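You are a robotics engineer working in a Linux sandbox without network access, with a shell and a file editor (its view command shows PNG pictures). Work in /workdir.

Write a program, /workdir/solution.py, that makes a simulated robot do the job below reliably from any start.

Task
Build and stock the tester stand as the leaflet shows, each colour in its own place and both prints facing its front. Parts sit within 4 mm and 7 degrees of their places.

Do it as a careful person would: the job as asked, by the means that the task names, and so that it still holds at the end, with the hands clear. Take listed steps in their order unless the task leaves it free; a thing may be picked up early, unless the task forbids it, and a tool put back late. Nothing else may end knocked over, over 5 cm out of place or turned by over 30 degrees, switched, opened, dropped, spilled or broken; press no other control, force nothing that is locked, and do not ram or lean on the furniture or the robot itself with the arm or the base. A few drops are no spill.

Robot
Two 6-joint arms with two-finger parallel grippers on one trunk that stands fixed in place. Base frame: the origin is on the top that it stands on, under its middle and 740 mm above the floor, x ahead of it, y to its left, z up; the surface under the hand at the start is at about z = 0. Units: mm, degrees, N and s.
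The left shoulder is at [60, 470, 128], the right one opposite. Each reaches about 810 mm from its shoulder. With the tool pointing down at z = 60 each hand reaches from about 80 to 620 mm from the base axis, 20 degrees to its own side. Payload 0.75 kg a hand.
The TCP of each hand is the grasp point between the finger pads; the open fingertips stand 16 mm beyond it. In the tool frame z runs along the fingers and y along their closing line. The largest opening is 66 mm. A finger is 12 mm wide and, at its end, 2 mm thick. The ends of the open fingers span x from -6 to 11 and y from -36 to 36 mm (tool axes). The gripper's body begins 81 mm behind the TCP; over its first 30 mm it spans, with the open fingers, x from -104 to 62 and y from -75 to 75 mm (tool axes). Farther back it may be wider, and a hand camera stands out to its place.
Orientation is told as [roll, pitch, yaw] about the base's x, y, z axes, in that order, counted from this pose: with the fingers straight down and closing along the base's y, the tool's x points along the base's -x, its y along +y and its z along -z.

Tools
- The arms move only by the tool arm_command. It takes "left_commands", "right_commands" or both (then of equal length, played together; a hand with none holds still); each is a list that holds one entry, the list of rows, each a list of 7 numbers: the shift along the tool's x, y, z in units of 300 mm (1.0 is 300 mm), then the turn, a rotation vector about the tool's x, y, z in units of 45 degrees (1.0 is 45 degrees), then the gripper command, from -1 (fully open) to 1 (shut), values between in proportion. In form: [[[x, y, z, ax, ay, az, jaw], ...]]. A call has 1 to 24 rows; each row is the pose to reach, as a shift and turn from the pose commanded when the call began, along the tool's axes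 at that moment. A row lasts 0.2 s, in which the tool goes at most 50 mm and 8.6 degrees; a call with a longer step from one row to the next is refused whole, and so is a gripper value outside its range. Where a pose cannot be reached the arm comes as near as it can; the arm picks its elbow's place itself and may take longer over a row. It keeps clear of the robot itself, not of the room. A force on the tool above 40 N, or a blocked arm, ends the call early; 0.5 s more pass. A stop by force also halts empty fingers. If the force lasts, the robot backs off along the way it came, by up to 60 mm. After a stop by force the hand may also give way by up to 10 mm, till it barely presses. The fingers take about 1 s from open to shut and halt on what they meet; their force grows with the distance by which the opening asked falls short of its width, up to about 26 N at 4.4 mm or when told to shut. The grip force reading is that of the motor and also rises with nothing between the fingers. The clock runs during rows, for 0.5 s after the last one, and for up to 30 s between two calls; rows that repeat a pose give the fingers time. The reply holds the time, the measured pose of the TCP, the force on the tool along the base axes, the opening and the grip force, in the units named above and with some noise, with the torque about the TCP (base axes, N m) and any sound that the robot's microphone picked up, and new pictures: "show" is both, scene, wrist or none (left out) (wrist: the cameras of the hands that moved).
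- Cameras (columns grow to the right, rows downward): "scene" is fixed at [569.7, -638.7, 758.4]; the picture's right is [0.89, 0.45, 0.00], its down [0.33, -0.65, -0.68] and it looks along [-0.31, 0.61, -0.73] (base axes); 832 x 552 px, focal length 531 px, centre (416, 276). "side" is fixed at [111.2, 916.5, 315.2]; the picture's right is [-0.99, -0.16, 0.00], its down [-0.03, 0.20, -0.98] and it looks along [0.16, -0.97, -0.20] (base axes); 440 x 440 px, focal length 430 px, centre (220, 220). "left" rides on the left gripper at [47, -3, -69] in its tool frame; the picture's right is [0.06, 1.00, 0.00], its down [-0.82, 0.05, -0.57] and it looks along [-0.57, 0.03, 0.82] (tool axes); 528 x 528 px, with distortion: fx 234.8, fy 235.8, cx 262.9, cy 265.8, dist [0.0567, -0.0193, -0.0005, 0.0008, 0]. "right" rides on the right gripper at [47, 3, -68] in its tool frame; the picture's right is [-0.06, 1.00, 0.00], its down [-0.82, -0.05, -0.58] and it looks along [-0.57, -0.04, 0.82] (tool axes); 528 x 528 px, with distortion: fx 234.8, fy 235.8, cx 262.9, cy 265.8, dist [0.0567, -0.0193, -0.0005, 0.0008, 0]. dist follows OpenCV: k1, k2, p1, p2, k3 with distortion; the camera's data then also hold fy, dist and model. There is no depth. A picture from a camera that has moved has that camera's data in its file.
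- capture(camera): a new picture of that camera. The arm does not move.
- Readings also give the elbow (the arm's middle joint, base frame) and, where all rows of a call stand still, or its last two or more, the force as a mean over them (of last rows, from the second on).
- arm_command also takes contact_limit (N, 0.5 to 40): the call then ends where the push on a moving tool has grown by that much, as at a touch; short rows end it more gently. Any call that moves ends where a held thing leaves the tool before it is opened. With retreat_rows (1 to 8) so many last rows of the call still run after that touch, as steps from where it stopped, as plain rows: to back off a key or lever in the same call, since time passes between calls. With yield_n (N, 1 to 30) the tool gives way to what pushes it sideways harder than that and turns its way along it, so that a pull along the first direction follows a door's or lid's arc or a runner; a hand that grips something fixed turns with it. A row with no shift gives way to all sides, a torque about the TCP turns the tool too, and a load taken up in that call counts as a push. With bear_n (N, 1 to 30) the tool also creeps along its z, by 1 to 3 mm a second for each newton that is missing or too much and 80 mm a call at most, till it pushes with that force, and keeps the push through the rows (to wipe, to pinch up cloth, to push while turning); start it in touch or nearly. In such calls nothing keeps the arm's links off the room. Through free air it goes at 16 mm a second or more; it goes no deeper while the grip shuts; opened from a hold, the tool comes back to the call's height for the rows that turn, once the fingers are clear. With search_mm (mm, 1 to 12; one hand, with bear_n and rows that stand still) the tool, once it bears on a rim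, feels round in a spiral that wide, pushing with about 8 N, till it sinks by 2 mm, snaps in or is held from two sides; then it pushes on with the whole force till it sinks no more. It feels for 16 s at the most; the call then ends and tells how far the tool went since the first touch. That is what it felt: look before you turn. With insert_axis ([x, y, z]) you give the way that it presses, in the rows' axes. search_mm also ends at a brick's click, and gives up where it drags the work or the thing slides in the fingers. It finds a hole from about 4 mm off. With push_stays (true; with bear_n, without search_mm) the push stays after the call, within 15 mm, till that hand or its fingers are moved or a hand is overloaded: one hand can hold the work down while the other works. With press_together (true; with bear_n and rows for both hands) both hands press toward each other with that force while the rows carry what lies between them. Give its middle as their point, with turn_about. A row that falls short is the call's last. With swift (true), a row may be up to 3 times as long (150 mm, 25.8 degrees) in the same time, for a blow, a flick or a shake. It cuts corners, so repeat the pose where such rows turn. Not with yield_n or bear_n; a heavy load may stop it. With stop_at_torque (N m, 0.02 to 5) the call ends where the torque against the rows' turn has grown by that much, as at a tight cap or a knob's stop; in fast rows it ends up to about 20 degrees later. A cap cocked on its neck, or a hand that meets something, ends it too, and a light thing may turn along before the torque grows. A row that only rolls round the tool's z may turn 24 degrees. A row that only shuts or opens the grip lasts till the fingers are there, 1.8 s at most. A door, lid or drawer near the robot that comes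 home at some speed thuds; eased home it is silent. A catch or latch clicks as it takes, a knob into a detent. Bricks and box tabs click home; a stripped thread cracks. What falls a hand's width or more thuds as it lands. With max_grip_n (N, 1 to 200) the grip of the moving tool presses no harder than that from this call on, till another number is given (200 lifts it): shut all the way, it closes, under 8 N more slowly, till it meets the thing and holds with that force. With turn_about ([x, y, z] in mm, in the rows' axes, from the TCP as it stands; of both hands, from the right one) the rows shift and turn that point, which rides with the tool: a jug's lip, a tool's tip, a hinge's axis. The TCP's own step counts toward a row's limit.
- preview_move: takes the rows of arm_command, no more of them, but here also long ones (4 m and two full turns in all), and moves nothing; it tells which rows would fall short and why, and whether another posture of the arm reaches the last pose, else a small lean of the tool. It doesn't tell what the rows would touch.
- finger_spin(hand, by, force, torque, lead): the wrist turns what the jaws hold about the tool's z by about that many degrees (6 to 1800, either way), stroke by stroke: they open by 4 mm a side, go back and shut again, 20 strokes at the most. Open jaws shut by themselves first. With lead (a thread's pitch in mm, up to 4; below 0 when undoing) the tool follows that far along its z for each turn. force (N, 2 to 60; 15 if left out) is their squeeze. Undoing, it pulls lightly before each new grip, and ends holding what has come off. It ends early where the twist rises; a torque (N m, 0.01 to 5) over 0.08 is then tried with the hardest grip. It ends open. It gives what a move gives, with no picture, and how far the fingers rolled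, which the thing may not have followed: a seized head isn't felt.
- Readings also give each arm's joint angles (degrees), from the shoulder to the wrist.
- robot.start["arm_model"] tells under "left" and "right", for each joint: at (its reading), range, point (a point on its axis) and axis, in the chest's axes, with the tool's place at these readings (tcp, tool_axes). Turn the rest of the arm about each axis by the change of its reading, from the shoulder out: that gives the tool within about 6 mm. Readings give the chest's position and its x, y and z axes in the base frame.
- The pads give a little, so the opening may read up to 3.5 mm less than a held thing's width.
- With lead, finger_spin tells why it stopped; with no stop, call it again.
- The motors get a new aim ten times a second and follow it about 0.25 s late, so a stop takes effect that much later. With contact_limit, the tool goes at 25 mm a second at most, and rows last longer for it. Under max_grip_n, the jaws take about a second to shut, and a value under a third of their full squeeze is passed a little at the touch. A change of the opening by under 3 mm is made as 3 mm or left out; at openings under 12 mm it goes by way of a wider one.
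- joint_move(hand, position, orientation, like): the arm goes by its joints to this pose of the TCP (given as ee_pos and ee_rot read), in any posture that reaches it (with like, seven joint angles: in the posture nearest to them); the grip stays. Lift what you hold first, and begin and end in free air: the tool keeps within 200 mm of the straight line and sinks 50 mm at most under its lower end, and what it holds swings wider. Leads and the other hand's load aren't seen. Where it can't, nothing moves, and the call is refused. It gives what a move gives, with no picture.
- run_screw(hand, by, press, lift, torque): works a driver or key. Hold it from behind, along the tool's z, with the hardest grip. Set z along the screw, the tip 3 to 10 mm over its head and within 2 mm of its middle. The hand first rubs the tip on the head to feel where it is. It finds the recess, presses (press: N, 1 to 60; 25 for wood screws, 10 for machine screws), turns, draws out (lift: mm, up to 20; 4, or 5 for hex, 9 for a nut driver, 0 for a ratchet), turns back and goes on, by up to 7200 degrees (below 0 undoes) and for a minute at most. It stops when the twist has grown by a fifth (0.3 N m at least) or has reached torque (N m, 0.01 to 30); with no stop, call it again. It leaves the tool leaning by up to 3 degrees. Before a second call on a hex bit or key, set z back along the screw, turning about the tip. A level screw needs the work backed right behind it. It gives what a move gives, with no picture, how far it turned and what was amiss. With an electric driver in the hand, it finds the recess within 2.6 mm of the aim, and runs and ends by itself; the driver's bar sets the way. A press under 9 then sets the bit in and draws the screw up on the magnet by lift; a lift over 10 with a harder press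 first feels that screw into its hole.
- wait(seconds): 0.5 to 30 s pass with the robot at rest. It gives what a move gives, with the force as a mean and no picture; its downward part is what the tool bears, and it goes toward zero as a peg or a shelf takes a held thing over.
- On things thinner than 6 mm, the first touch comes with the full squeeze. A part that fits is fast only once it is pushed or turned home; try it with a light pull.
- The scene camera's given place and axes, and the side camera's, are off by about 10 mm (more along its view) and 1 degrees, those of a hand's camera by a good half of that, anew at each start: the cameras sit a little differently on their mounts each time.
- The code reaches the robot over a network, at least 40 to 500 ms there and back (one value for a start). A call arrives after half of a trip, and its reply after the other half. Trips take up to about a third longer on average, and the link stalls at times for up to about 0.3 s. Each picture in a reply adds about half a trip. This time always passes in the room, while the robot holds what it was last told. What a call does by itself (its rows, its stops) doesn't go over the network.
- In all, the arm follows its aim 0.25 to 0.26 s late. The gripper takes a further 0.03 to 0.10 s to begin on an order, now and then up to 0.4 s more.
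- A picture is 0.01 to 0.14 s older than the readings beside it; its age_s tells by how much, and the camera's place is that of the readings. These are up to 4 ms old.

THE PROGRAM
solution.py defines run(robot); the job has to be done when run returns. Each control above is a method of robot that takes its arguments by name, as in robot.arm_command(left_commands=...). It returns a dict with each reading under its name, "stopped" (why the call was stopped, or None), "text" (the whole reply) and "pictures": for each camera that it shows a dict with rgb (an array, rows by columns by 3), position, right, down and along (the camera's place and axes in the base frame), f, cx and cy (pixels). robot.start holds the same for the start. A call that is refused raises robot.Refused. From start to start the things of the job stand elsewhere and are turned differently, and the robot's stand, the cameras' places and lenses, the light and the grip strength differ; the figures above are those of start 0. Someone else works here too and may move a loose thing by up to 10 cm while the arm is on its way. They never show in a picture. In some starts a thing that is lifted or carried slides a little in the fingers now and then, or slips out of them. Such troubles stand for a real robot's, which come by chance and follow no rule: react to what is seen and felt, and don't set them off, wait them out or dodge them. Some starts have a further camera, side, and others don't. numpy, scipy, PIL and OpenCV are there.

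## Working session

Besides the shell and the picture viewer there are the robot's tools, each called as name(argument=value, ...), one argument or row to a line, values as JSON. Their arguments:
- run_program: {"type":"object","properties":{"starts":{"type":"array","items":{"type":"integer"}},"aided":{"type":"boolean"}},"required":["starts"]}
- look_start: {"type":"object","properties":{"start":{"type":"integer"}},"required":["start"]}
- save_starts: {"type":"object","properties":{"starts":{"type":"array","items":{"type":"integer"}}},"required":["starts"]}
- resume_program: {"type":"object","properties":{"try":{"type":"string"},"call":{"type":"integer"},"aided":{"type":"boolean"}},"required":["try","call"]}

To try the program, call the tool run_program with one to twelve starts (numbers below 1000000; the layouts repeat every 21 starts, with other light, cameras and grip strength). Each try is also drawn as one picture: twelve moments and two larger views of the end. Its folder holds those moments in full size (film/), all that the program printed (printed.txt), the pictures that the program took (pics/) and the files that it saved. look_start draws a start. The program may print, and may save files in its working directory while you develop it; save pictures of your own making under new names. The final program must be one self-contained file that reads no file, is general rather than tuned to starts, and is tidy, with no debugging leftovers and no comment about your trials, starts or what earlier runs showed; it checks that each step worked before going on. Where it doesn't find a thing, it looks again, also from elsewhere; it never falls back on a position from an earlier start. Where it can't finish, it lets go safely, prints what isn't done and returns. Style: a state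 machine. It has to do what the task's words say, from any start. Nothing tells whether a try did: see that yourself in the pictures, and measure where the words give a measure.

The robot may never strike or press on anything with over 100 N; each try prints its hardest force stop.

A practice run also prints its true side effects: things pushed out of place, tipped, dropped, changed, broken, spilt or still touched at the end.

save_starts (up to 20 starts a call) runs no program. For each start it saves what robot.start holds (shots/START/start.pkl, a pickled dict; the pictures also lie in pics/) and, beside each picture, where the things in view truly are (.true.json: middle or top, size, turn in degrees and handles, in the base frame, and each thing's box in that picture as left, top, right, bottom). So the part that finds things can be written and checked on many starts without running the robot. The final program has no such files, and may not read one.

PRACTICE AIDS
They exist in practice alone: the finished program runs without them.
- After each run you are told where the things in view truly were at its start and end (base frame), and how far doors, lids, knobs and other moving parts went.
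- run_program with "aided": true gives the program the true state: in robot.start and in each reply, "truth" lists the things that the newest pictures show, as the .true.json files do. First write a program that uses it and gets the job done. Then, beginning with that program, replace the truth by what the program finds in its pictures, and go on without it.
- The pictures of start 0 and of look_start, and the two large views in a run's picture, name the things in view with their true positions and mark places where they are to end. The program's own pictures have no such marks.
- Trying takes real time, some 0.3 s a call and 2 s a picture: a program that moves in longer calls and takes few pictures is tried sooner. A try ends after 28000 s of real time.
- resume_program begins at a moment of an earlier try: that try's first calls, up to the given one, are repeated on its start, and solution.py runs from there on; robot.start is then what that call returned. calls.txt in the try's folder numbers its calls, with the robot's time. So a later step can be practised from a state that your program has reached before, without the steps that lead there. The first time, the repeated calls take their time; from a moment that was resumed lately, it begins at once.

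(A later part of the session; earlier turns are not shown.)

```bash
cd /workdir && cat dev/src/40_view* dev/src/45_room* dev/src/50_parts*
```

```text
# ---------------------------------------------------------------- pictures

# One finger in the tool frame, its y counted from the pad: the corners of its blade and of its root.
FINGER_PIECES = (np.array([(8.9, -0.4, 14), (8.9, 2.3, 14), (-1.4, 0, 15.1), (-25, 6.2, -49), (-24, 7, -57),
                           (-18.7, 7.7, -60), (19.5, 5.9, -39.5), (20, 27.5, -43)]),
                 np.array([(26, 5.2, -45), (26, 45, -45), (28, 5.2, -55), (21, 6, -61), (21, 45, -61),
                           (-18.7, 7.7, -60), (-18.7, 7.7, -81), (-18.7, 45, -81)]))


TINT_AXES = np.array([[1 / 3, 1, 0], [1 / 3, -1, -1], [1 / 3, 0, 1]])


def camera_pose(picture):
    left, _, right = np.linalg.svd(np.array([picture["right"], picture["down"], picture["along"]]).T)
    return pose(left @ right, picture["position"])


class View:
    """A hand camera's picture with the readings that belong to it."""

    def __init__(self, picture, arm):
        self.arm, self.q, self.gap = arm, arm.q, arm.gap
        self.image = cv2.GaussianBlur(picture["rgb"].astype(np.float32), (0, 0), 0.8)
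        self.focal = np.array([picture["f"], picture.get("fy", picture["f"])])
        self.centre = np.array([picture["cx"], picture["cy"]])
        self.distortion = picture.get("dist", np.zeros(5))
        self.mask_fingers()

    @property
    def camera(self):
        return self.arm.tool(self.q) @ self.arm.mount()

    def mask_fingers(self, margin=3):
        mask = np.zeros(self.image.shape[:2], np.uint8)
        for side, corners in itertools.product((-1, 1), FINGER_PIECES):
            points = np.linspace(corners[:, None], corners[None], 7).reshape(-1, 3)
            points = apply(inv(self.arm.mount()), (points + [0, self.gap / 2, 0]) * [1, side, 1])
            cv2.fillConvexPoly(mask, cv2.convexHull(self.project(points, 6).round().astype(np.int32)), 1)
        self.usable = 1 - cv2.dilate(mask, np.ones((2 * margin + 1,) * 2, np.uint8))

    def project(self, points, widest=2.6):
        """Pixels of points in the camera's frame."""
        flat = points[..., :2] / np.maximum(points[..., 2:], 1e-3)
        flat = flat * np.minimum(1, widest / (norm(flat)[..., None] + 1e-9))
        x, y = flat[..., 0], flat[..., 1]
        k1, k2, p1, p2, k3 = self.distortion
        r = np.minimum(x * x + y * y, 2.8)
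        gain = 1 + r * (k1 + r * (k2 + r * k3))
        bent = np.stack([x * gain + 2 * p1 * x * y + p2 * (r + 2 * x * x),
                         y * gain + p1 * (r + 2 * y * y) + 2 * p2 * x * y], -1)
        return bent * self.focal + self.centre

    def sample(self, pixels):
        """The colours at these pixels, and whether they are in the picture and clear of the fingers."""
        flat = pixels.reshape(-1, 2).astype(np.float32)
        grid = np.concatenate([flat, np.zeros((-len(flat) % 256, 2), np.float32)]).reshape(-1, 256, 2)
        colours = cv2.remap(self.image, grid, None, cv2.INTER_LINEAR, borderMode=cv2.BORDER_REPLICATE)
        valid = cv2.remap(self.usable, grid, None, cv2.INTER_NEAREST)
        return (colours.reshape(-1, 3)[:len(flat)].reshape(pixels.shape[:-1] + (3,)),
                valid.reshape(-1)[:len(flat)].reshape(pixels.shape[:-1]) > 0)

    def colours_at(self, points, camera=None):
        """The colours at points of the base frame."""
        return self.sample(self.project(apply(inv(self.camera if camera is None else camera), points)))

    def table(self):
        """The colour of the wooden top in this picture."""
        colours, valid = self.colours_at(ground_grid((0, 560), (-520, 420), 0, 8))
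        red, green, blue = np.moveaxis(colours + 1, -1, 0)
        wooden = valid & (red > 1.05 * green) & (green > 1.15 * blue) & (red < 1.6 * green) & (green > 40)
        return np.median(colours[wooden], 0) if wooden.sum() > 20 else np.array([160.0, 128.0, 90.0])

    def tints_at(self, points, occluders=()):
        """Lightness, redness and blueness against the table at these points, and which of them are in sight."""
        camera = self.camera
        colours, valid = self.colours_at(points, camera)
        valid[valid] = in_sight(camera[:3, 3], points[valid], occluders)
        return np.log((colours + 4) / (self.table + 4)) @ TINT_AXES, valid


# ---------------------------------------------------------------- edge models
# An edge sample is a row: point, tangent, the way into the surface, colour contrast, weight.

WHITE, RED, BLUISH = (0.0, 0.2, 0.8), (0.7, -0.7, 0.0), (-0.8, 0.0, 0.8)
DARK, BRIGHT, ANY = (-0.4, -0.4, -0.2), (0.2, 0.4, 0.4), (0.0, 0.0, 0.0)


def line_edge(start, end, inward, contrast, weight=1.0, step=4.0, margin=2.0):
    start, end = np.array(start, float), np.array(end, float)
    length = norm(end - start)
    tangent = (end - start) / length
    margin = min(margin, length / 3)
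    along = np.linspace(margin, length - margin, max(3, int(length / step)))[:, None]
    return np.hstack([start + along * tangent, np.tile(np.r_[tangent, inward, contrast, weight], (len(along), 1))])


def rim_edges(x, y, width, depth, z, contrast, weight=1.0, is_hole=True, step=4.0):
    """The rim of a level rectangle."""
    corners = [(-1, -1), (1, -1), (1, 1), (-1, 1)]
    points = [(x + a * width / 2, y + b * depth / 2, z) for a, b in corners]
    outward = np.array([(0, -1, 0), (1, 0, 0), (0, 1, 0), (-1, 0, 0)]) * (1 if is_hole else -1)
    return np.vstack([line_edge(points[i], points[(i + 1) % 4], outward[i], contrast, weight, step) for i in range(4)])


def circle_edges(x, y, radius, z, contrast, weight=1.0, is_hole=True, count=32):
    angles = np.arange(count) * 2 * np.pi / count
    radial = np.stack([np.cos(angles), np.sin(angles), 0 * angles], 1)
    return np.hstack([[x, y, z] + radius * radial, np.cross(UP, radial), radial * (1 if is_hole else -1),
                      np.tile(np.r_[contrast, weight], (count, 1))])


def box_edges(solid, eye, contrast, bevel=0.0, creases=0.0, step=4.0, is_glossy=False):
    """The outline of a box as the eye sees it, and with a weight of their own the edges inside it.

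    A glossy face mirrors the room when it is seen aslant, so its outline counts less then.
    """
    local, half, edges = solid.local(eye), solid.half - bevel, []
    for axis in range(3):
        first, second = (axis + 1) % 3, (axis + 2) % 3
        for a, b in itertools.product((-1, 1), repeat=2):
            normals = np.eye(3)[[first, second]] * [[a], [b]]
            middle, along = normals.sum(0) * half, np.eye(3)[axis]
            facing = normals @ (local - middle) / norm(local - middle)
            if facing.max() <= 0 or (facing.min() > 0 and not creases):
                continue
            if facing.min() > 0:
                outward = normals.sum(0) / np.sqrt(2)
                style = (-normals[facing.argmin()], ANY, creases)
            else:
                outward = np.cross(along, local - middle)
                outward *= np.sign(outward @ normals.sum(0)) / norm(outward)
                style = (-outward, contrast, np.clip(2.5 * facing.max(), 0.3, 1) if is_glossy else 1.0)
            middle = middle + bevel * outward
            edges.append(line_edge(middle - along * half[axis], middle + along * half[axis], *style, step=step))
    return placed_edges(np.vstack(edges), solid.place)


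def placed_edges(edges, place):
    result = edges.copy()
    result[:, :3] = apply(place, edges[:, :3])
    for column in (3, 6):
        result[:, column:column + 3] = edges[:, column:column + 3] @ place[:3, :3].T
    return result


def wall_slant(edges, eye):
    """For rim edges: how far the wall under them is turned toward the eye, as a tangent."""
    sight = eye - edges[:, :3]
    return -(sight * edges[:, 6:9]).sum(1) / sight[:, 2]


class Match:
    """A model's pose that fits a picture, how sure it is, the share of its edges that were found and how clearly."""

    def __init__(self, place, covariance, support=0.0, count=0, clarity=0.0):
        self.place, self.covariance, self.support, self.count, self.clarity = place, covariance, support, count, clarity


def project_edges(view, relative, edges):
    """Where the edge samples lie in the picture, their normals there, and the pixels to a mm along them."""
    pixels = view.project(apply(relative, edges[:, :3]))
    along = view.project(apply(relative, edges[:, :3] + edges[:, 3:6] * 0.5)) - pixels
    inward = view.project(apply(relative, edges[:, :3] + edges[:, 6:9] * 0.5)) - pixels
    normals = along[:, ::-1] * [-1, 1] / (norm(along)[:, None] + 1e-9)
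    return pixels, normals * np.where((normals * inward).sum(1) < 0, -1, 1)[:, None], 2 * norm(along)


def edge_strength(steps, contrast):
    """How much colour steps look like the expected contrast; without one, any step counts."""
    return np.where(contrast.any(-1), (steps * contrast).sum(-1), norm(steps) * 0.6)


def search_edges(view, pixels, normals, contrast, reach):
    """The offset and the strength of the best edge along each normal, and whether it was in view."""
    stride = 0.5 if reach < 8 else 1.0
    offsets = np.arange(-reach - 1.5, reach + 1.51, stride)
    colours, valid = view.sample(pixels[:, None] + offsets[:, None] * normals[:, None])
    strength = edge_strength(colours[:, 2:] - colours[:, :-2], contrast[:, None]) / (2 * stride)
    strength = np.where(valid[:, 2:] & valid[:, :-2], strength, 0)
    offsets = offsets[2:-2]
    before, middle, after = strength[:, :-2], strength[:, 1:-1], strength[:, 2:]
    peaks = (middle >= before) & (middle > after) & (middle > 0) & valid[:, :-4] & valid[:, 4:]
    best = np.argmax(peaks * np.sqrt(abs(middle)) * np.exp(-0.5 * (offsets / reach) ** 2), 1)
    a, b, c, is_peak = (values[np.arange(len(best)), best] for values in (before, middle, after, peaks))
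    fine = np.clip((a - c) / (2 * (a - 2 * b + c) - 1e-9), -1, 1)
    centre = len(offsets) // 2 + 2
    return offsets[best] + fine * stride, b * is_peak, valid[:, centre - 3:centre + 4].all(1)


def visible_edges(model, camera, place, occluders):
    edges = model(apply(inv(place), camera[:3, 3]))
    points = apply(place, edges[:, :3])
    return edges[(apply(inv(camera), points)[:, 2] > 15) & in_sight(camera[:3, 3], points, occluders)]


def match_edges(view, camera, model, guess, covariance, reaches=(6, 4, 3, 2, 2), occluders=(), start=None):
    """Fits the model's pose to the edges in the view; the covariance, in the model's frame, holds it to the guess."""
    place = guess if start is None else start
    prior, to_camera = inv(covariance), inv(camera)
    for reach in reaches:
        edges = visible_edges(model, camera, place, occluders)
        if len(edges) < 6:
            return Match(place, covariance)
        pixels, normals, scale = project_edges(view, to_camera @ place, edges)
        offsets, strength, in_view = search_edges(view, pixels, normals, edges[:, 9:12], reach)
        targets = pixels + offsets[:, None] * normals
        worth = edges[:, 12] * in_view * np.clip(scale, 0.3, 3)
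        trust = worth * np.clip((strength - 1.2) / 3, 0, 1) / 0.8 ** 2
        for _ in range(4):
            relative = to_camera @ place
            points = apply(relative, edges[:, :3])
            pixels = view.project(points)
            pulls = np.stack([((view.project(points + 0.01 * axis) - pixels) * normals).sum(1) / 0.01
                              for axis in relative[:3, :3].T], 1)
            system = np.hstack([pulls, np.cross(edges[:, :3], pulls)])
            misses = ((targets - pixels) * normals).sum(1)
            weights = trust / (1 + (misses / max(0.5, reach / 5)) ** 2) / max(1, reach / 4)
            information = prior + system.T @ (system * weights[:, None])
            pull = system.T @ (weights * misses) - prior @ untwist(inv(guess) @ place)
            place = place @ twist(np.linalg.solve(information, pull))
    shares = worth / max(worth.sum(), 1e-9)
    return Match(place, inv(information), shares @ ((strength > 2) & (abs(misses) < 1.2)), int(in_view.sum()),
                 shares @ (strength / (strength + 3) * np.exp(-0.5 * misses ** 2)))


def finger_edges(gap):
    lines = (((8.8, -0.45, 14), (-1.4, 0, 15.1), (0, 0, -1), 1.5), ((-1.4, 0, 15.1), (-22.4, 5.8, -42), (1, 0, 0), 2),
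             ((8.9, 2.3, 13.9), (16.5, 19.6, -25), (-1, -1, 0), 2))
    return np.vstack([line_edge(*(np.array([start, end, inward]) + np.outer([1, 1, 0], [0, gap / 2, 0])) * [1, side, 1],
                                DARK, step=step) for side in (-1, 1) for start, end, inward, step in lines])


def find_mount(view):
    """Where the camera truly sits on the hand, from the outline of the fingers; None if they do not show well."""
    view.usable[:] = 1
    edges, tool = finger_edges(view.gap), inv(view.arm.rough_mount)
    normals = project_edges(view, tool, edges)[1]
    shifts = np.stack(np.meshgrid(np.arange(-16, 17, 1.5), np.arange(-16, 17, 1.5), np.arange(-28, 29, 2)), -1).reshape(-1, 3)
    pixels = view.project(apply(tool, edges[::3, :3]) + shifts[:, None])
    outside, inside = (np.log(view.sample(pixels + way * normals[::3])[0].sum(-1) + 30) for way in (-4, 4))
    start = shift(*shifts[np.clip(outside - inside, -0.3, 0.6).mean(1).argmax()]) @ tool
    match = match_edges(view, np.eye(4), lambda eye: edges, tool, moved(spread((6, 6, 12), 0.6), inv(tool)),
                        (10, 7, 5, 3, 2, 2), start=start)
    return inv(match.place) if match.support > 0.75 else None


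# ---------------------------------------------------------------- keeping clear

FINGER_SECTIONS = np.array([(-81, -25, 24, 4, 34), (-50, -27, 28, 5, 33), (-42, -23, 26, 5.8, 30),
                            (-25, -16, 16.5, 4, 19.6), (15, -1.5, 9, 0, 2.3)])
HAND_BODY = (block(50, 150, -100, -80), block(40, 22, -92, -66, 44), block(54, 44, -135, -83, -78),
             block(70, 40, -135, -100, -20), block(76, 76, -215, -135))
PINCH = np.array([3.7, 0.0, 12.0])


def with_room(points, room):
    return np.column_stack([points, np.broadcast_to(room, len(points))])


@functools.cache
def hand_skin(opening):
    """Points on the hand in the tool frame, each with the room that it needs around it."""
    rings = []
    for z in (15, 11, 7, 2, -4, -11, -18, -26, -34, -43, -53, -66):
        x0, x1, y0, y1 = (np.interp(z, FINGER_SECTIONS[:, 0], column) for column in FINGER_SECTIONS.T[1:])
        ring = np.array([(x, y + opening / 2, z) for x in np.linspace(x0, x1, 4) for y in (y0, y1)])
        rings += [with_room(ring * [1, side, 1], 0.8 + 0.07 * (15 - z)) for side in (-1, 1)]
    return np.vstack(rings + [with_room(solid.surface(22), 8) for solid in HAND_BODY])


def link(start, end, radius):
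    along = (end - start) / norm(end - start)
    across = np.cross(UP, along) / norm(np.cross(UP, along))
    return Solid(pose(np.column_stack([along, across, np.cross(along, across)]), (start + end) / 2),
                 (norm(end - start) / 2 + radius, radius, radius))


def arm_solids(arm):
    _, (_, shoulder, elbow, wrist, _, _), tool = arm.chain.frames(arm.q + arm.joint_errors(arm.q))
< truncated lines 282-293 >
... = np.minimum((points[..., 2] - room).min(1), enough)
    low, high = (points - room[:, None]).min(1) - enough, (points + room[:, None]).max(1) + enough
    for solid in solids:
        centre, extent = solid.place[:3, 3], abs(solid.place[:3, :3]) @ solid.half
        near = ((centre + extent > low) & (centre - extent < high)).all(1) & (result > -enough)
        if near.any():
            result[near] = np.minimum(result[near], (solid.distance(points[near]) - room).min(1))
    return result


def arm_clearance(arm, q, skin, solids):
    """For each set of joint readings, by how much the whole arm clears the table and the solids."""
    _, origins, tools = arm.chain.frames(q + arm.joint_errors(q))
    forearm = np.swapaxes(np.linspace(origins[:, 2], origins[:, 4], 7), 0, 1)
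    return np.minimum(clearance(arm.stand() @ tools, skin, solids), points_clearance(forearm, np.full(7, 50.0), solids))


def plan_path(arm, goal, skin, solids, wanted):
    """Joint waypoints to the goal that keep clear: straight on, or by way of raised and drawn-in postures."""
    levers = np.array([700, 700, 500, 250, 250, 130])
    ends = np.array([arm.q, goal])
    room = np.minimum(arm_clearance(arm, ends, skin, solids) - 1.5, wanted)

    def is_clear(start, end):
        samples = np.linspace(start, end, int(abs(end - start) @ levers / 20) + 3)
        needed = np.minimum((room + 0.06 * (abs(samples[:, None] - ends) @ levers)).min(1), wanted)
        return all((arm_clearance(arm, samples[part], skin, solids) >= needed[part]).all()
                   for part in (slice(2, None, 5), slice(None)) if len(samples[part]))

    def detours(end):
        tool = arm.tool(end)
        inward = (arm.chain.shoulder - tool[:3, 3]) * [1, 1, 0]
        inward /= norm(inward)
        steps = np.array(list(itertools.product((0, 30, 70, 130, 200), (0, 30, 90, 170), (0, -50, 50))))[1:]
        tools = np.array([shift(*step @ [UP, inward, np.cross(UP, inward)]) @ tool for step in steps])
        q = arm.joints(tools)
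        usable = arm.reaches(tools) & (abs(q - end).max(1) < 80 * DEG)
        return [(0, end)] + [(abs(step) @ [1, 1, 2], via) for step, via in zip(steps[usable], q[usable]) if is_clear(end, via)]

    if is_clear(*ends):
        return [goal]
    pairs = sorted(itertools.product(detours(arm.q), detours(goal)), key=lambda pair: pair[0][0] + pair[1][0])
    for (_, first), (_, second) in pairs[1:60] + pairs[60::len(pairs) // 150 + 1]:
        if is_clear(first, second):
            return [first, second, goal]
    return None


def attitudes(yaws, tilts, leans=(0,)):
    """Tool orientations: turned about the vertical, tilted about the closing line, leant across it."""
    return np.array([turn(z=yaw) @ pose(TOOL_DOWN) @ turn(y=tilt) @ turn(x=lean)
                     for yaw in yaws for tilt in tilts for lean in leans])


def viewpoints(arm, target, distances, orientations):
    """Tool poses from which the camera has the target in the middle of what the fingers leave free."""
    sight = np.array([-0.12, 0, 0.99])
    return np.concatenate([shift(*target) @ orientations @ shift(*-(arm.mount()[:3, 3] + distance * sight))
                           for distance in distances])


def informative(arm, tools, count):
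    """The joint readings, among these tool poses, that tell most about the arm's errors."""
    q = arm.joints(tools)
    systems = []
    for angles, tool, load in zip(q, tools, arm.chain.load(q)):
        jacobian = arm.chain.jacobian(angles, apply(tool, (0, 0, 120))) / np.repeat([0.4, 0.2 * DEG], 3)[:, None]
        systems.append(np.hstack([jacobian, (jacobian * load)[:, 1:5], np.eye(6)[:, [0, 1, 5]] * [2.5, 2.5, 300]]))
    gains = np.swapaxes(systems, 1, 2) @ systems
    known = np.diag(1 / np.r_[Arm.CALIBRATION_SPREAD[:10], 50, 50, 1] ** 2)
    chosen = []
    for _ in range(count):
        chosen.append(np.linalg.slogdet(known + gains)[1].argmax())
        known = known + gains[chosen[-1]]
        gains[abs(q - q[chosen[-1]]).max(1) < 22 * DEG] = 0
    return q[chosen]


# ---------------------------------------------------------------- the kit
# Plinth frame: origin under its middle, x along the lipstick row, -y toward its front.
# Every part has its origin in the middle of its underside and the plinth's axes when it is in its place.

PLINTH_TOP = 22.0
ROW_Y, HEADER_Y, STRIP_Y, POT_Y, PANEL_X = 18.0, 64.0, -68.0, -38.0, 104.0
LIPSTICK_X, POT_X = np.arange(6) * 31 - 77.5, np.array([-68.0, 0, 68])
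SLOT_FLOOR, STRIP_FLOOR, DECK_LEVEL, LIPSTICK_FLOOR, POT_FLOOR = 6.0, 12.0, 62.0, 17.0, 16.0
PLINTH_BLOCK = block(232, 154, 0, PLINTH_TOP)

PLINTH_RIM = rim_edges(0, 0, 232, 154, PLINTH_TOP, WHITE, is_hole=False)
PLINTH_SLOTS = np.vstack([rim_edges(0, y, 171, 4.6, PLINTH_TOP - 1.3, WHITE) for y in (HEADER_Y, STRIP_Y)]
                         + [rim_edges(x, ROW_Y, 6.6, 56.8, PLINTH_TOP - 1.3, WHITE) for x in (-PANEL_X, PANEL_X)])
PLINTH_POCKETS = np.vstack([rim_edges(x, ROW_Y, 21.8, 21.8, PLINTH_TOP - 1.3, WHITE, 0.3) for x in LIPSTICK_X]
                           + [circle_edges(x, POT_Y, 20.8, PLINTH_TOP - 1.3, WHITE, 0.3) for x in POT_X])
DECK_HOLES = np.vstack([rim_edges(x, 0, 20.2, 20.2, 4.7, RED, 0.6) for x in LIPSTICK_X]
                       + [rim_edges(x, 0, 7.2, 21.2, 4.7, RED, 0.6) for x in (-PANEL_X, PANEL_X)])

# Rack frame: origin under its middle, x from the side panels toward the header card.
RACK_BLOCK = block(220, 195, 0, 16)
RACK_PLACES = {"first side panel": planar(-70.5, -40, -90, 4), "second side panel": planar(-70.5, 40, -90, 4),
               "front strip": planar(19.5, 0, -90, 4), "header card": planar(94.5, 0, -90, 4)}
REST_HEIGHT = 14.0
REST_SOLIDS = [block(136, 12, -14, 0), block(12, 80, -14, 0, -62), block(12, 80, -14, 0, 62)]

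# Leaflet frame: origin at the middle of its foot, x away from the reader.
LEAFLET_SOLIDS = [block(50, 424, 0, 326, 23).at(turn(y=35)), block(130, 424, 0, 100, 135)]
LEAFLET_PAGE = shift(z=2.5) @ turn(y=35) @ turn(z=-90) @ turn(x=90)
PLAN_ON_LEAFLET = LEAFLET_PAGE @ shift(134.5, 42.8) @ np.diag([0.457, 0.433, 1, 1])


def level_outline(solid, eye, contrast):
    edges = box_edges(solid, eye, contrast)
    return edges[edges[:, 5] == 0]


def plinth_outline(eye):
    return level_outline(PLINTH_BLOCK, eye, (-0.5, 0, 0.8))


def plinth_edges(eye):
    rim = PLINTH_RIM.copy()
    rim[wall_slant(rim, eye) > 0, 12] = 0.3
    holes = np.vstack([PLINTH_SLOTS, PLINTH_POCKETS])
    slant = wall_slant(holes, eye)
    return np.vstack([rim, holes[(slant > -0.9) & (slant < np.where(holes[:, 12] < 1, 0.25, 0.7))]])


def rack_edges(eye):
    return level_outline(RACK_BLOCK, eye, BLUISH)


def leaflet_edges(eye):
    """The leaflet's foot, and the plinth, deck and pots in its view from above."""
    foot = placed_edges(line_edge((-210, 0, 0), (210, 0, 0), (0, 1, 0), WHITE), LEAFLET_PAGE)
    plan = [rim_edges(0, 0, 232, 154, 0, DARK, is_hole=False), rim_edges(0, ROW_Y, 232, 56, 0, RED, is_hole=False),
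            *(circle_edges(x, POT_Y, 22, 0, DARK, is_hole=False) for x in POT_X)]
    plan = placed_edges(np.vstack(plan), PLAN_ON_LEAFLET)
    plan[:, 3:6] /= norm(plan[:, 3:6])[:, None]
    return np.vstack([foot, plan])


class Kind:
    """What all parts of one sort have in common."""

    solids, symmetries = (), (0,)
    # The width between the pads, and the room beside each of them when they come and when they leave.
    width, margin, slack = 0.0, 6.0, 4.0
    # How deep the part sinks into its place, and how much its sideways offset in a picture of the hand counts.
    depth, sway = PLINTH_TOP - SLOT_FLOOR, 0.5

    def __init__(self):
        grips = [(shift(*point) @ attitudes([azimuth], [tilt])[0] @ shift(*-PINCH), cost + tilt_cost(tilt))
                 for point, azimuth, tilts, cost in self.pinches() for tilt in tilts]
        self.grips, self.grip_costs = (np.array(column) for column in zip(*grips))
        self.turned_grips = np.array([abs((turn(z=angle) @ self.grips)[:, None] - self.grips).sum((2, 3)).argmin(1)
                                      for angle in self.symmetries])
        self.skin = with_room(np.vstack([solid.surface(14) for solid in self.solids]), 2.0)

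    def pinches(self):
        """Where the part may be pinched: the point, the azimuth of the tool, its tilts and a cost."""
        raise NotImplementedError

    def edges(self, eye, colour):
        raise NotImplementedError


def tilt_cost(tilt):
    """Small tilts are best, and those that turn the camera toward the part's side."""
    return (abs(tilt + 5) / 20) ** 2 * (2 if tilt > 0 else 1)


class Panel(Kind):
    solids, symmetries = (block(6, 56, 0, 56), block(6, 20, 56, 68)), (0, 180)
    width, sway = 6.0, 0.0

    def pinches(self):
        return [((0, 0, 40), azimuth, range(-50, 41, 10), 0) for azimuth in (90, -90)]

    def edges(self, eye, colour):
        body = box_edges(self.solids[0], eye, DARK, bevel=0.4, creases=0.8, step=2.5, is_glossy=True)
        tab = box_edges(self.solids[1], eye, DARK, bevel=1.0, creases=0.3, step=2.5, is_glossy=True)
        body = body[~self.solids[1].hides(eye, body[:, :3], 0.8)]
        tab = tab[(tab[:, 2] > 58) & ((tab[:, 2] > 66) | ~self.solids[0].hides(eye, 3 * tab[:, :3] - 2 * eye, 0.8))]
        tab[self.solids[0].hides(eye, 3 * tab[:, :3] - 2 * eye), 9:13] = (*ANY, 0.3)
        edges = np.vstack([body, tab])
        edges[abs(edges[:, 3]) > 0.9, 12] *= 2.5
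        return edges


class Deck(Kind):
    solids, symmetries = (block(232, 56, 0, 6),), (0, 180)
    width, margin, slack = 56.0, 5.0, 5.0
    depth = 12.0

    def pinches(self):
        return [((x, 0, -5), azimuth, range(-40, 31, 10), abs(x) / 8) for azimuth in (0, 180) for x in (0, -18, 18, -36, 36)]

    def edges(self, eye, colour):
        holes = DECK_HOLES.copy()
        slant = wall_slant(holes, eye)
        holes[slant > 0, 2] = 1.3
        return np.vstack([box_edges(self.solids[0], eye, RED, bevel=0.6), holes[abs(slant) < 0.9]])


class Lipstick(Kind):
    solids, symmetries = (block(19, 19, 0, 74),), (0, 90, 180, 270)
    width, margin, slack = 19.0, 5.0, 2.0
    depth = DECK_LEVEL + 6 - LIPSTICK_FLOOR

    def pinches(self):
        return [((0, 0, z), azimuth, (-60, -50, -40, -30, -20, -10, 0, 15, 30, 45), cost)
                for azimuth in (0, 90, 180, 270) for z, cost in ((59, 0), (63, 3))]

    def edges(self, eye, colour):
        edges = box_edges(block(18.6, 18.6, 0, 73.8), eye, ANY, bevel=1.8, creases=1.0, step=2)
        edges[edges[:, 5] != 0, 12] *= 0.5
        edges[(edges[:, 2] < 17) & (edges[:, 12] > 0.4), 9:12] = DARK
        edges[(edges[:, 2] < 2) & (edges[:, 5] == 0), 12] = 0.4
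        band = rim_edges(0, 0, 19, 19, 18, DARK, 1.5, step=2)
        band = band[(band[:, 6:9] * (eye - band[:, :3])).sum(1) > 0.1 * norm(eye)]
        band[:, 6:9] = -UP
        return np.vstack([edges, band])


class Pot(Kind):
    solids, symmetries = (block(40, 40, 0, 28, is_round=True),), range(0, 360, 15)
    width, margin, slack = 40.0, 5.0, 2.5
    depth = PLINTH_TOP - POT_FLOOR
    CONTRASTS = dict(green=(-0.8, 0.7, 0), yellow=(0.35, 0.4, -0.85), blue=(-0.7, 0, 0.7))

    def pinches(self):
        return [((0, 0, 15), azimuth, range(-50, 31, 10), 0) for azimuth in range(0, 360, 15)]

    def edges(self, eye, colour):
        top, lower = (circle_edges(0, 0, radius, z, self.CONTRASTS[colour], is_hole=False, count=60)
                      for radius, z in ((19.7, 27.3), (19.9, 15.7)))
        return np.where(wall_slant(top, eye)[:, None] > 0, lower, top)


class Card(Kind):
    """A white board whose print is on its -y face."""

    width = 4.0

    def __init__(self, height, bite, floor):
        self.height, self.bite, self.depth = height, bite, PLINTH_TOP - floor
        self.solids = (block(170, 4, 0, height),)
        super().__init__()

    def pinches(self):
        return [((x, 0, self.height - self.bite), azimuth, range(-50, 41, 10), abs(x) / 25)
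                for azimuth in (0, 180) for x in (0, -34, 34, -60, 60)]

    def edges(self, eye, colour):
        edges = box_edges(self.solids[0], eye, BRIGHT, creases=1.0)
        is_crease = ~edges[:, 9:12].any(1)
        on_print = (edges[:, 1] < 0) & (abs(edges[:, 4]) < 0.5) & (eye[1] < -2)
        edges[on_print, 6:9] = (self.solids[0].place[:3, 3] - edges[on_print, :3]) * [1, 0, 1] * (1 - abs(edges[on_print, 3:6]))
        edges[on_print, 6:9] /= norm(edges[on_print, 6:9])[:, None]
        edges[on_print, 9:12] = RED
        return edges[on_print | ~is_crease]


PANEL, DECK, LIPSTICK, POT, HEADER, STRIP = Panel(), Deck(), Lipstick(), Pot(), Card(135, 20, SLOT_FLOOR), Card(36, 14, STRIP_FLOOR)
RACK_KINDS = dict(zip(RACK_PLACES, (PANEL, PANEL, STRIP, HEADER)))


class Part:
    """One part of the kit. Its place is in the base frame, None while it is lost.

    Its seat is where it belongs and its socket where it sits now, if it does, both in the plinth's frame.
    """

    def __init__(self, name, kind, place=None, colour=None, seat=None):
        self.name, self.kind, self.place, self.colour, self.seat = name, kind, place, colour, seat
        self.socket = None
        self.last_seen = None
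        self.setbacks = 0

    @property
    def is_seated(self):
        return self.socket is not None and norm(self.socket[:3, 3] - self.seat[:3, 3]) < 6

    def solids(self, place=None):
        place = self.place if place is None else place
        return [] if place is None else [solid.at(place) for solid in self.kind.solids]

    def edges(self, eye):
        return self.kind.edges(eye, self.colour)


def kit(lipstick_colours, pot_colours):
    """The parts in the order of the leaflet's steps."""
    return [Part("first side panel", PANEL, seat=shift(-PANEL_X, ROW_Y, SLOT_FLOOR)),
            Part("second side panel", PANEL, seat=shift(PANEL_X, ROW_Y, SLOT_FLOOR)),
            Part("lipstick deck", DECK, seat=shift(0, ROW_Y, DECK_LEVEL)),
            *(Part(colour + " lipstick", LIPSTICK, colour=colour, seat=shift(x, ROW_Y, LIPSTICK_FLOOR))
              for colour, x in zip(lipstick_colours, LIPSTICK_X)),
            *(Part(colour + " balm pot", POT, colour=colour, seat=shift(x, POT_Y, POT_FLOOR)) for colour, x in zip(pot_colours, POT_X)),
            Part("header card", HEADER, seat=shift(0, HEADER_Y, SLOT_FLOOR)),
            Part("front strip", STRIP, seat=shift(0, STRIP_Y, STRIP_FLOOR))]


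def group_edges(eye, base_edges, members, shown):
    """The edges of a base and of the shown parts on it that the parts, given with their poses on it, leave in sight."""
    groups = [(None, base_edges)] + [(part, placed_edges(part.edges(apply(inv(place), eye)), place))
                                     for part, place in members if part.kind in shown]
    return np.vstack([edges[in_sight(eye, edges[:, :3], [solid for part, place in members if part is not owner
                                                         for solid in part.solids(place)])] for owner, edges in groups])
```

```bash
cd /workdir && sed -n 28,48p dev/src/45_room.py; cat dev/src/60_find.py dev/src/65_survey.py
```

```text
    along = (end - start) / norm(end - start)
    across = np.cross(UP, along) / norm(np.cross(UP, along))
    return Solid(pose(np.column_stack([along, across, np.cross(along, across)]), (start + end) / 2),
                 (norm(end - start) / 2 + radius, radius, radius))


def arm_solids(arm):
    _, (_, shoulder, elbow, wrist, _, _), tool = arm.chain.frames(arm.q + arm.joint_errors(arm.q))
    hand = [block(60, 150, -81, -35), block(30, 100, -35, 16), *HAND_BODY]
    return [link(shoulder, elbow + UP, 50), link(elbow, wrist, 45)] + [solid.at(tool) for solid in hand]


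def clearance(poses, skin, solids, enough=25.0):
    """For each pose, by how much the skin's points clear the table and the solids."""
    points = np.einsum("nij,pj->npi", poses[:, :3, :3], skin[:, :3]) + poses[:, None, :3, 3]
    return points_clearance(points, skin[:, 3], solids, enough)


def points_clearance(points, room, solids, enough=25.0):
    result = np.minimum((points[..., 2] - room).min(1), enough)
    low, high = (points - room[:, None]).min(1) - enough, (points + room[:, None]).max(1) + enough

# ---------------------------------------------------------------- finding things

def best_placements(evidence, grid, inside, yaws, count):
    """Slides a shape over a map of evidence for and against it; `inside` weighs points of the shape's frame."""
    cell = grid[0, 1, 0] - grid[0, 0, 0]
    reach = int(160 / cell) * cell
    around = ground_grid((-reach, reach + 1), (-reach, reach + 1), 0, cell)
    scores = np.array([cv2.filter2D(evidence.astype(np.float32), -1, inside(apply(turn(z=-yaw), around)).astype(np.float32),
                                    borderType=cv2.BORDER_CONSTANT) for yaw in yaws])
    found = []
    for _ in range(count):
        k, row, column = np.unravel_index(scores.argmax(), scores.shape)
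        found.append(planar(*grid[row, column, :2], yaws[k]))
        near = abs((yaws - yaws[k] + 90) % 180 - 90) < 25
        scores[near[:, None, None] & (norm(grid - grid[row, column]) < 35)] = -np.inf
    return found


def rectangle(width, depth, border):
    def inside(points):
        excess = np.maximum(abs(points[..., 0]) - width / 2, abs(points[..., 1]) - depth / 2)
        return np.where(excess < 0, 1.0, np.where(excess < border, -1.0, 0.0))
    return inside


def leeway(camera, place, mm, degrees, slack):
    """The covariance of a thing that stands on the table, seen by a camera whose own pose is a little off."""
    return spread((mm, mm, 0.01), (0.01, 0.01, degrees)) + moved(spread(*slack), inv(place) @ camera)


def find_plinth(view, occluders=()):
    """Searches the whole view for the plinth, though the hand may be tilted well off its reading."""
    grid = ground_grid((20, 560), (-280, 320), PLINTH_TOP, 4)
    wrist = apply(view.arm.tool(view.q), (0, 0, -view.arm.chain.hand))
    for roll, pitch in sorted(itertools.product((0, -5, 5, -10, 10), repeat=2), key=norm)[:13]:
        camera = shift(*wrist) @ turn(roll, pitch) @ shift(*-wrist) @ view.camera
        colours, valid = view.colours_at(grid, camera)
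        ratio = (colours + 2) / view.table
        evidence = np.clip(np.minimum(np.log(ratio[..., 2] / ratio[..., 0]) - 0.25, ratio[..., 1] - 0.7) * 8, -1, 1) * valid
        matches = []
        for guess in best_placements(evidence, grid, rectangle(232, 154, 20), np.arange(0, 180, 5), 2):
            covariance = leeway(camera, guess, 15, 6, (10, 5))
            rough = match_edges(view, camera, plinth_outline, guess, covariance, (30, 20, 14, 9, 6), occluders).place
            for flip in (turn(), turn(z=180)):
                matches.append(match_edges(view, camera, plinth_edges, guess @ flip, moved(covariance, flip),
                                           (10, 7, 5, 3, 2, 2), occluders, start=rough @ flip))
        best = max(matches, key=lambda match: match.support * min(match.count, 250))
        if best.support > 0.88 and best.count > 150:
            best.place = view.camera @ inv(camera) @ best.place
            return best
    return None


def find_in_hand(view, arm, slides, pivots=(0,)):
    """How the held part sits in the hand; it may have slid down by these lengths and pivoted between the pads."""
    part, mount = arm.held, arm.mount()
    best, merit = None, -np.inf
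    for slide, pivot in itertools.product(slides, pivots):
        grip = shift(z=slide) @ arm.grip @ shift(*PINCH) @ turn(y=pivot) @ shift(*-PINCH)
        covariance = (moved(spread((0.7, 0.15, 0.7), (0.5, 0.5 if len(pivots) == 1 else 2, 0.4)), grip @ shift(*PINCH))
                      + moved(spread(0.15, 0.1), grip @ mount) + spread((0, 0, 1), 0))
        match = match_edges(view, mount, part.edges, inv(grip), covariance, (4, 3, 2))
        if match.clarity - 0.004 * (abs(slide) + abs(pivot)) > merit:
            best, merit = match, match.clarity - 0.004 * (abs(slide) + abs(pivot))
    return best


def calibrate(arms, sightings, plinth):
    """Finds the arms' joint errors, their cameras' mounts and the plinth's place from views of the plinth.

    A sighting is a view, the plinth's pose in its camera's frame and the covariance of that pose.
    Returns the plinth's place and how badly each sighting fits, in standard deviations.
    """
    size = len(Arm.CALIBRATION_SPREAD)
    groups = []
    for index, arm in enumerate(arms):
        own = [k for k, sighting in enumerate(sightings) if sighting[0].arm is arm]
        if own:
            seen = np.array([sightings[k][1] for k in own])
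            noise = [sightings[k][2] + moved(spread(0.25, 0.05), inv(sightings[k][1])) for k in own]
            groups.append((index, own, np.array([sightings[k][0].q for k in own]), seen, inv(np.linalg.cholesky(noise))))

    def misses(unknowns):
        result = np.zeros((len(sightings), 6))
        for index, own, q, seen, whiten in groups:
            calibration = unknowns[index * size:(index + 1) * size] * Arm.CALIBRATION_SPREAD
            cameras = arms[index].tool(q, calibration) @ arms[index].mount(calibration)
            result[own] = (whiten @ untwist(inv(cameras @ seen) @ planar(*unknowns[-3:]))[..., None])[..., 0]
        return result

    def residuals(unknowns):
        result = misses(unknowns)
        return np.r_[(result / (1 + (result ** 2).mean(1, keepdims=True) / 4) ** 0.25).ravel(), unknowns[:-3]]

    first = np.r_[np.concatenate([arm.calibration / Arm.CALIBRATION_SPREAD for arm in arms]), plinth[:2, 3], yaw_of(plinth)]
    unknowns = least_squares(residuals, first, method="lm").x
    for index, arm in enumerate(arms):
        arm.calibration = unknowns[index * size:(index + 1) * size] * Arm.CALIBRATION_SPREAD
    return planar(*unknowns[-3:]), norm(misses(unknowns)) / np.sqrt(6)



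# ---------------------------------------------------------------- finding the kit in several views

TABLE = ((-70, 640), (-560, 430))
CLEAR = 0.44
LIPSTICK_TINTS = dict(beige=(-0.03, 0.05, 0.04), pink=(0.0, 0.42, 0.52), orange=(-0.43, 0.63, -0.33),
                      red=(-0.68, 1.0, 0.35), purple=(-0.52, 0.38, 0.92), brown=(-0.9, 0.2, 0.1))
POT_TINTS = dict(green=(-0.16, -0.62, -0.06), yellow=(0.0, -0.05, -0.58), blue=(-0.1, -0.58, 0.7))
DECK_TINT, RACK_TINT = (-0.14, 0.56, 0.54), (-0.18, -0.22, 0.38)
PRINT_TINT, PAPER_TINT = (-0.35, 0.62, 0.48), (0.15, -0.17, 0.26)


def tint_distance(tints, reference):
    return norm((tints - reference) * [0.45, 1, 1])


def likeness(reference, width=0.18):
    return lambda tints: np.exp(-0.5 * (tint_distance(tints, reference) / width) ** 2)


def darkness(tints):
    return np.clip((-tints[..., 0] - 0.35) / 0.5, 0, 1)


def evidence_maps(views, grid, judges, occluders):
    """For each judge, what the views together say of each grid point, from 0 to 1; nearer views count for more."""
    totals, weights = np.zeros((len(judges),) + grid.shape[:2]), np.full(grid.shape[:2], 0.25)
    for view in views:
        distance = norm(grid - view.camera[:3, 3])
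        near = distance < 600
        if near.any():
            tints, valid = view.tints_at(grid[near], occluders)
            near[near] = valid
            worth = (300 / np.maximum(distance[near], 200)) ** 2
            totals[:, near] += worth * np.array([judge(tints[valid]) for judge in judges])
            weights[near] += worth
    return totals / weights


def spots(evidence, grid, radius, count, occluders):
    """The places of the most distinct round patches of evidence that lie clear of the solids."""
    cell = grid[0, 1, 0] - grid[0, 0, 0]
    smooth = cv2.GaussianBlur(evidence, (0, 0), 0.5 * radius / cell)
    ring = np.round(2 * radius / cell * np.array([(np.cos(a), np.sin(a)) for a in np.arange(12) * np.pi / 6])).astype(int)
    scores = smooth - np.sort([np.roll(smooth, step, (0, 1)) for step in ring], 0)[-4:].mean(0)
    for solid in occluders:
        scores[solid.distance(grid) < radius] = 0
    found = []
    while len(found) < count and scores.max() > 0.02:
        point = grid[np.unravel_index(scores.argmax(), scores.shape)]
        found.append(planar(*point[:2]))
        scores[norm(grid - point) < 2 * radius] = 0
    return found


def best_views(views, model, place, occluders, count):
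    """The views that show most of the model's edges, and show them largest."""
    def worth(view):
        camera = view.camera
        edges = visible_edges(model, camera, place, occluders)
        valid = view.colours_at(apply(place, edges[:, :3]), camera)[1] if len(edges) else np.zeros(0)
        share = valid.sum() / len(model(apply(inv(place), camera[:3, 3])))
        return (share > 0.4) * share ** 2 / max(norm(camera[:3, 3] - place[:3, 3]), 200)
    corners = apply(place, model(np.array([0, 0, 300.0]))[::7, :3])
    views = sorted(views, key=lambda view: -view.colours_at(corners)[1].mean() / norm(view.camera[:3, 3] - place[:3, 3]))
    rated = sorted(((worth(view), view) for view in views[:2 * count + 2]), key=lambda pair: -pair[0])
    return [view for value, view in rated[:count] if value > 0.35 * rated[0][0]]


def fit_standing(views, model, guesses, mm, degrees, occluders, reaches=(8, 5, 3, 2)):
    """Fits a thing that stands level to the best of the views. Returns its place and how clearly it shows there."""
    def fit(view, guess, mm, degrees, reaches):
        return match_edges(view, view.camera, model, guess, leeway(view.camera, guess, mm, degrees, (1, 0.25)), reaches, occluders)

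    views = best_views(views, model, guesses[0], occluders, 4)
    if not views:
        return guesses[0], 0.0
    height = guesses[0][2, 3]
    first = max((fit(view, guess, mm, degrees, reaches) for view in views[:2] for guess in guesses), key=lambda match: match.clarity)
    place = levelled(first.place, height)
    matches = [fit(view, place, 1.5, degrees / 3, (4, 3, 2)) for view in views]
    clarities = np.array([match.clarity for match in matches])
    mean = np.average([untwist(inv(place) @ match.place) for match in matches], 0, clarities ** 3 + 1e-9)
    return levelled(place @ twist(mean), height), clarities.mean()


def stocked_rack_edges(eye):
    members = [(Part(name, kind), RACK_PLACES[name]) for name, kind in RACK_KINDS.items()]
    edges = group_edges(eye, rack_edges(eye), members, RACK_KINDS.values())
    return edges[(edges[:, 2] > 18) | (edges[:, 9:12] == BLUISH).all(1)]


def clearest(fits):
    """The place of the clearest of these fits, if it is clear enough."""
    place, clarity = max(fits, key=lambda fit: fit[1], default=(None, 0))
    return place if clarity > CLEAR else None


def find_rack(views, occluders):
    grid = ground_grid(*TABLE, 16, 5)
    evidence = evidence_maps(views, grid, [likeness(RACK_TINT)], occluders)[0] - 0.15
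    guess = best_placements(evidence, grid, rectangle(220, 195, 20), np.arange(0, 180, 5), 1)[0]
    return clearest(fit_standing(views, stocked_rack_edges, [guess @ planar(x, 0, yaw) for x in (0, 12, -12)], 10, 4,
                                 occluders, (16, 10, 6, 3, 2)) for yaw in (0, 90, 180, 270))


def with_print_in_front(views, card, occluders):
    """The card's pose, turned round if need be so that its -y face is the printed one."""
    def redness(place):
        points = apply(place, [(x, -2, card.kind.height * share) for x in range(-70, 71, 20) for share in (0.6, 0.75, 0.9)])
        facing = [view for view in views if apply(inv(place), view.camera[:3, 3])[1] < -60]
        seen = [tints[valid, 1] for tints, valid in (view.tints_at(points, occluders) for view in facing) if valid.any()]
        return np.median(np.concatenate(seen)) if seen else PRINT_TINT[1] / 3
    return max((card.place, card.place @ turn(z=180)), key=redness)


def find_deck(views, occluders, area, heights):
    grid = ground_grid(*area, heights[0] + 6, 4)
    evidence = evidence_maps(views, grid, [likeness(DECK_TINT)], occluders)[0] - 0.15
    guesses = best_placements(evidence, grid, rectangle(232, 56, 12), np.arange(0, 180, 3), 2)
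    return clearest(fit_standing(views, Part("deck", DECK).edges, [shift(z=height) @ guess], 6, 3, occluders, (12, 8, 5, 3, 2))
                    for guess in guesses for height in heights)


def find_stand(views, model, occluders, area):
    """Searches for the plinth with all that already stands on it."""
    grid = ground_grid(*area, PLINTH_TOP, 4)
    evidence = evidence_maps(views, grid, [likeness(PAPER_TINT, 0.25), likeness(DECK_TINT)], occluders).sum(0) - 0.3
    guesses = best_placements(evidence, grid, rectangle(232, 154, 20), np.arange(0, 180, 5), 3)
    return clearest(fit_standing(views, model, [guess @ planar(0, y, yaw) for y in (0, 14, -14)], 12, 5, occluders, (20, 12, 7, 4, 2))
                    for guess in guesses for yaw in (0, 180))


def on_plan(xs, ys):
    """Where places of the plinth are drawn on the leaflet."""
    return apply(PLAN_ON_LEAFLET, [(x, y, 0) for x in xs for y in ys])


def find_leaflet(view):
    """Looks for the red bar amid grey paper that the leaflet's view from above shows."""
    shifts = ground_grid((380, 620), (-260, 260), 0, 3).reshape(-1, 1, 3)
    along = np.linspace(-100, 100, 9)
    bar, bar_valid = view.tints_at(shifts + on_plan(along, (ROW_Y - 19, ROW_Y + 19)))
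    paper, paper_valid = view.tints_at(shifts + np.vstack([on_plan(along, (62, 75)), on_plan((-132, 132), (-50, 0, 20, 40)),
                                                           on_plan((-104, -34, 34, 104), (-25, -50))]))
    scores = ((likeness(PRINT_TINT, 0.3)(bar) * bar_valid).mean(1) * (likeness(PAPER_TINT, 0.25)(paper) * paper_valid).mean(1))
    pivot = shift(*on_plan([0], [0])[0])
    guesses = [shift(*shifts[scores.argmax(), 0]) @ pivot @ turn(z=yaw) @ inv(pivot) for yaw in (0, -3, 3, -6, 6)]
    matches = [match_edges(view, view.camera, leaflet_edges, guess, leeway(view.camera, guess, 8, 3, (1, 0.25)), (6, 4, 3, 2, 2))
               for guess in guesses]
    return max(matches, key=lambda match: match.clarity)


def read_colours(view, leaflet, xs, y, references):
    """The names of the colours drawn at these places of the plinth, or None if they are not plain to see."""
    seen = [view.tints_at(apply(leaflet, on_plan((x - 3, x, x + 3), (y - 3, y, y + 3)))) for x in xs]
    if not all(valid.all() for _, valid in seen):
        return None
    tints = np.array([np.median(tints, 0) for tints, _ in seen])
    distances = tint_distance(tints[:, None], np.array(list(references.values())))
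    rows, columns = linear_sum_assignment(distances)
    return [list(references)[column] for column in columns] if distances[rows, columns].max() < 0.45 else None


def find_pot(views, pot, occluders, area):
    grid = ground_grid(*area, 25, 4)
    evidence = evidence_maps(views, grid, [likeness(POT_TINTS[pot.colour])], occluders)[0]
    return clearest(fit_standing(views, pot.edges, [guess], 5, 0.1, occluders) for guess in spots(evidence, grid, 20, 2, occluders))


def lipstick_colour(views, place, occluders):
    """The name of the colour of the cap at this place, if it has one of the kit's."""
    points = apply(place, [(x, y, z) for x in (-3, 3) for y in (-3, 3) for z in (42, 52, 62, 70)])
    near = [view for view in views if norm(view.camera[:3, 3] - points[0]) < 500]
    seen = [tints[valid] for tints, valid in (view.tints_at(points, occluders) for view in near) if valid.any()]
    if not seen:
        return None
    distances = {name: tint_distance(np.median(np.vstack(seen), 0), tint) for name, tint in LIPSTICK_TINTS.items()}
    return min(distances, key=distances.get) if min(distances.values()) < 0.4 else None


def find_lipstick(views, lipstick, occluders, area):
    """Looks for a dark foot under a cap of the right colour."""
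    grid = ground_grid(*area, 7, 3)
    foot = evidence_maps(views, grid, [darkness], occluders)[0]
    cap = evidence_maps(views, grid + 55 * UP, [likeness(LIPSTICK_TINTS[lipstick.colour], 0.25)], occluders)[0]
    evidence = np.sqrt(cv2.GaussianBlur(foot, (0, 0), 2) * cap)
    for guess in spots(evidence, grid, 11, 8, occluders):
        place, clarity = fit_standing(views, lipstick.edges, [guess @ turn(z=yaw) for yaw in (0, 30, 60)], 5, 15, occluders)
        if clarity > CLEAR + 0.03 and lipstick_colour(views, place, occluders) == lipstick.colour:
            return place
    return None
```

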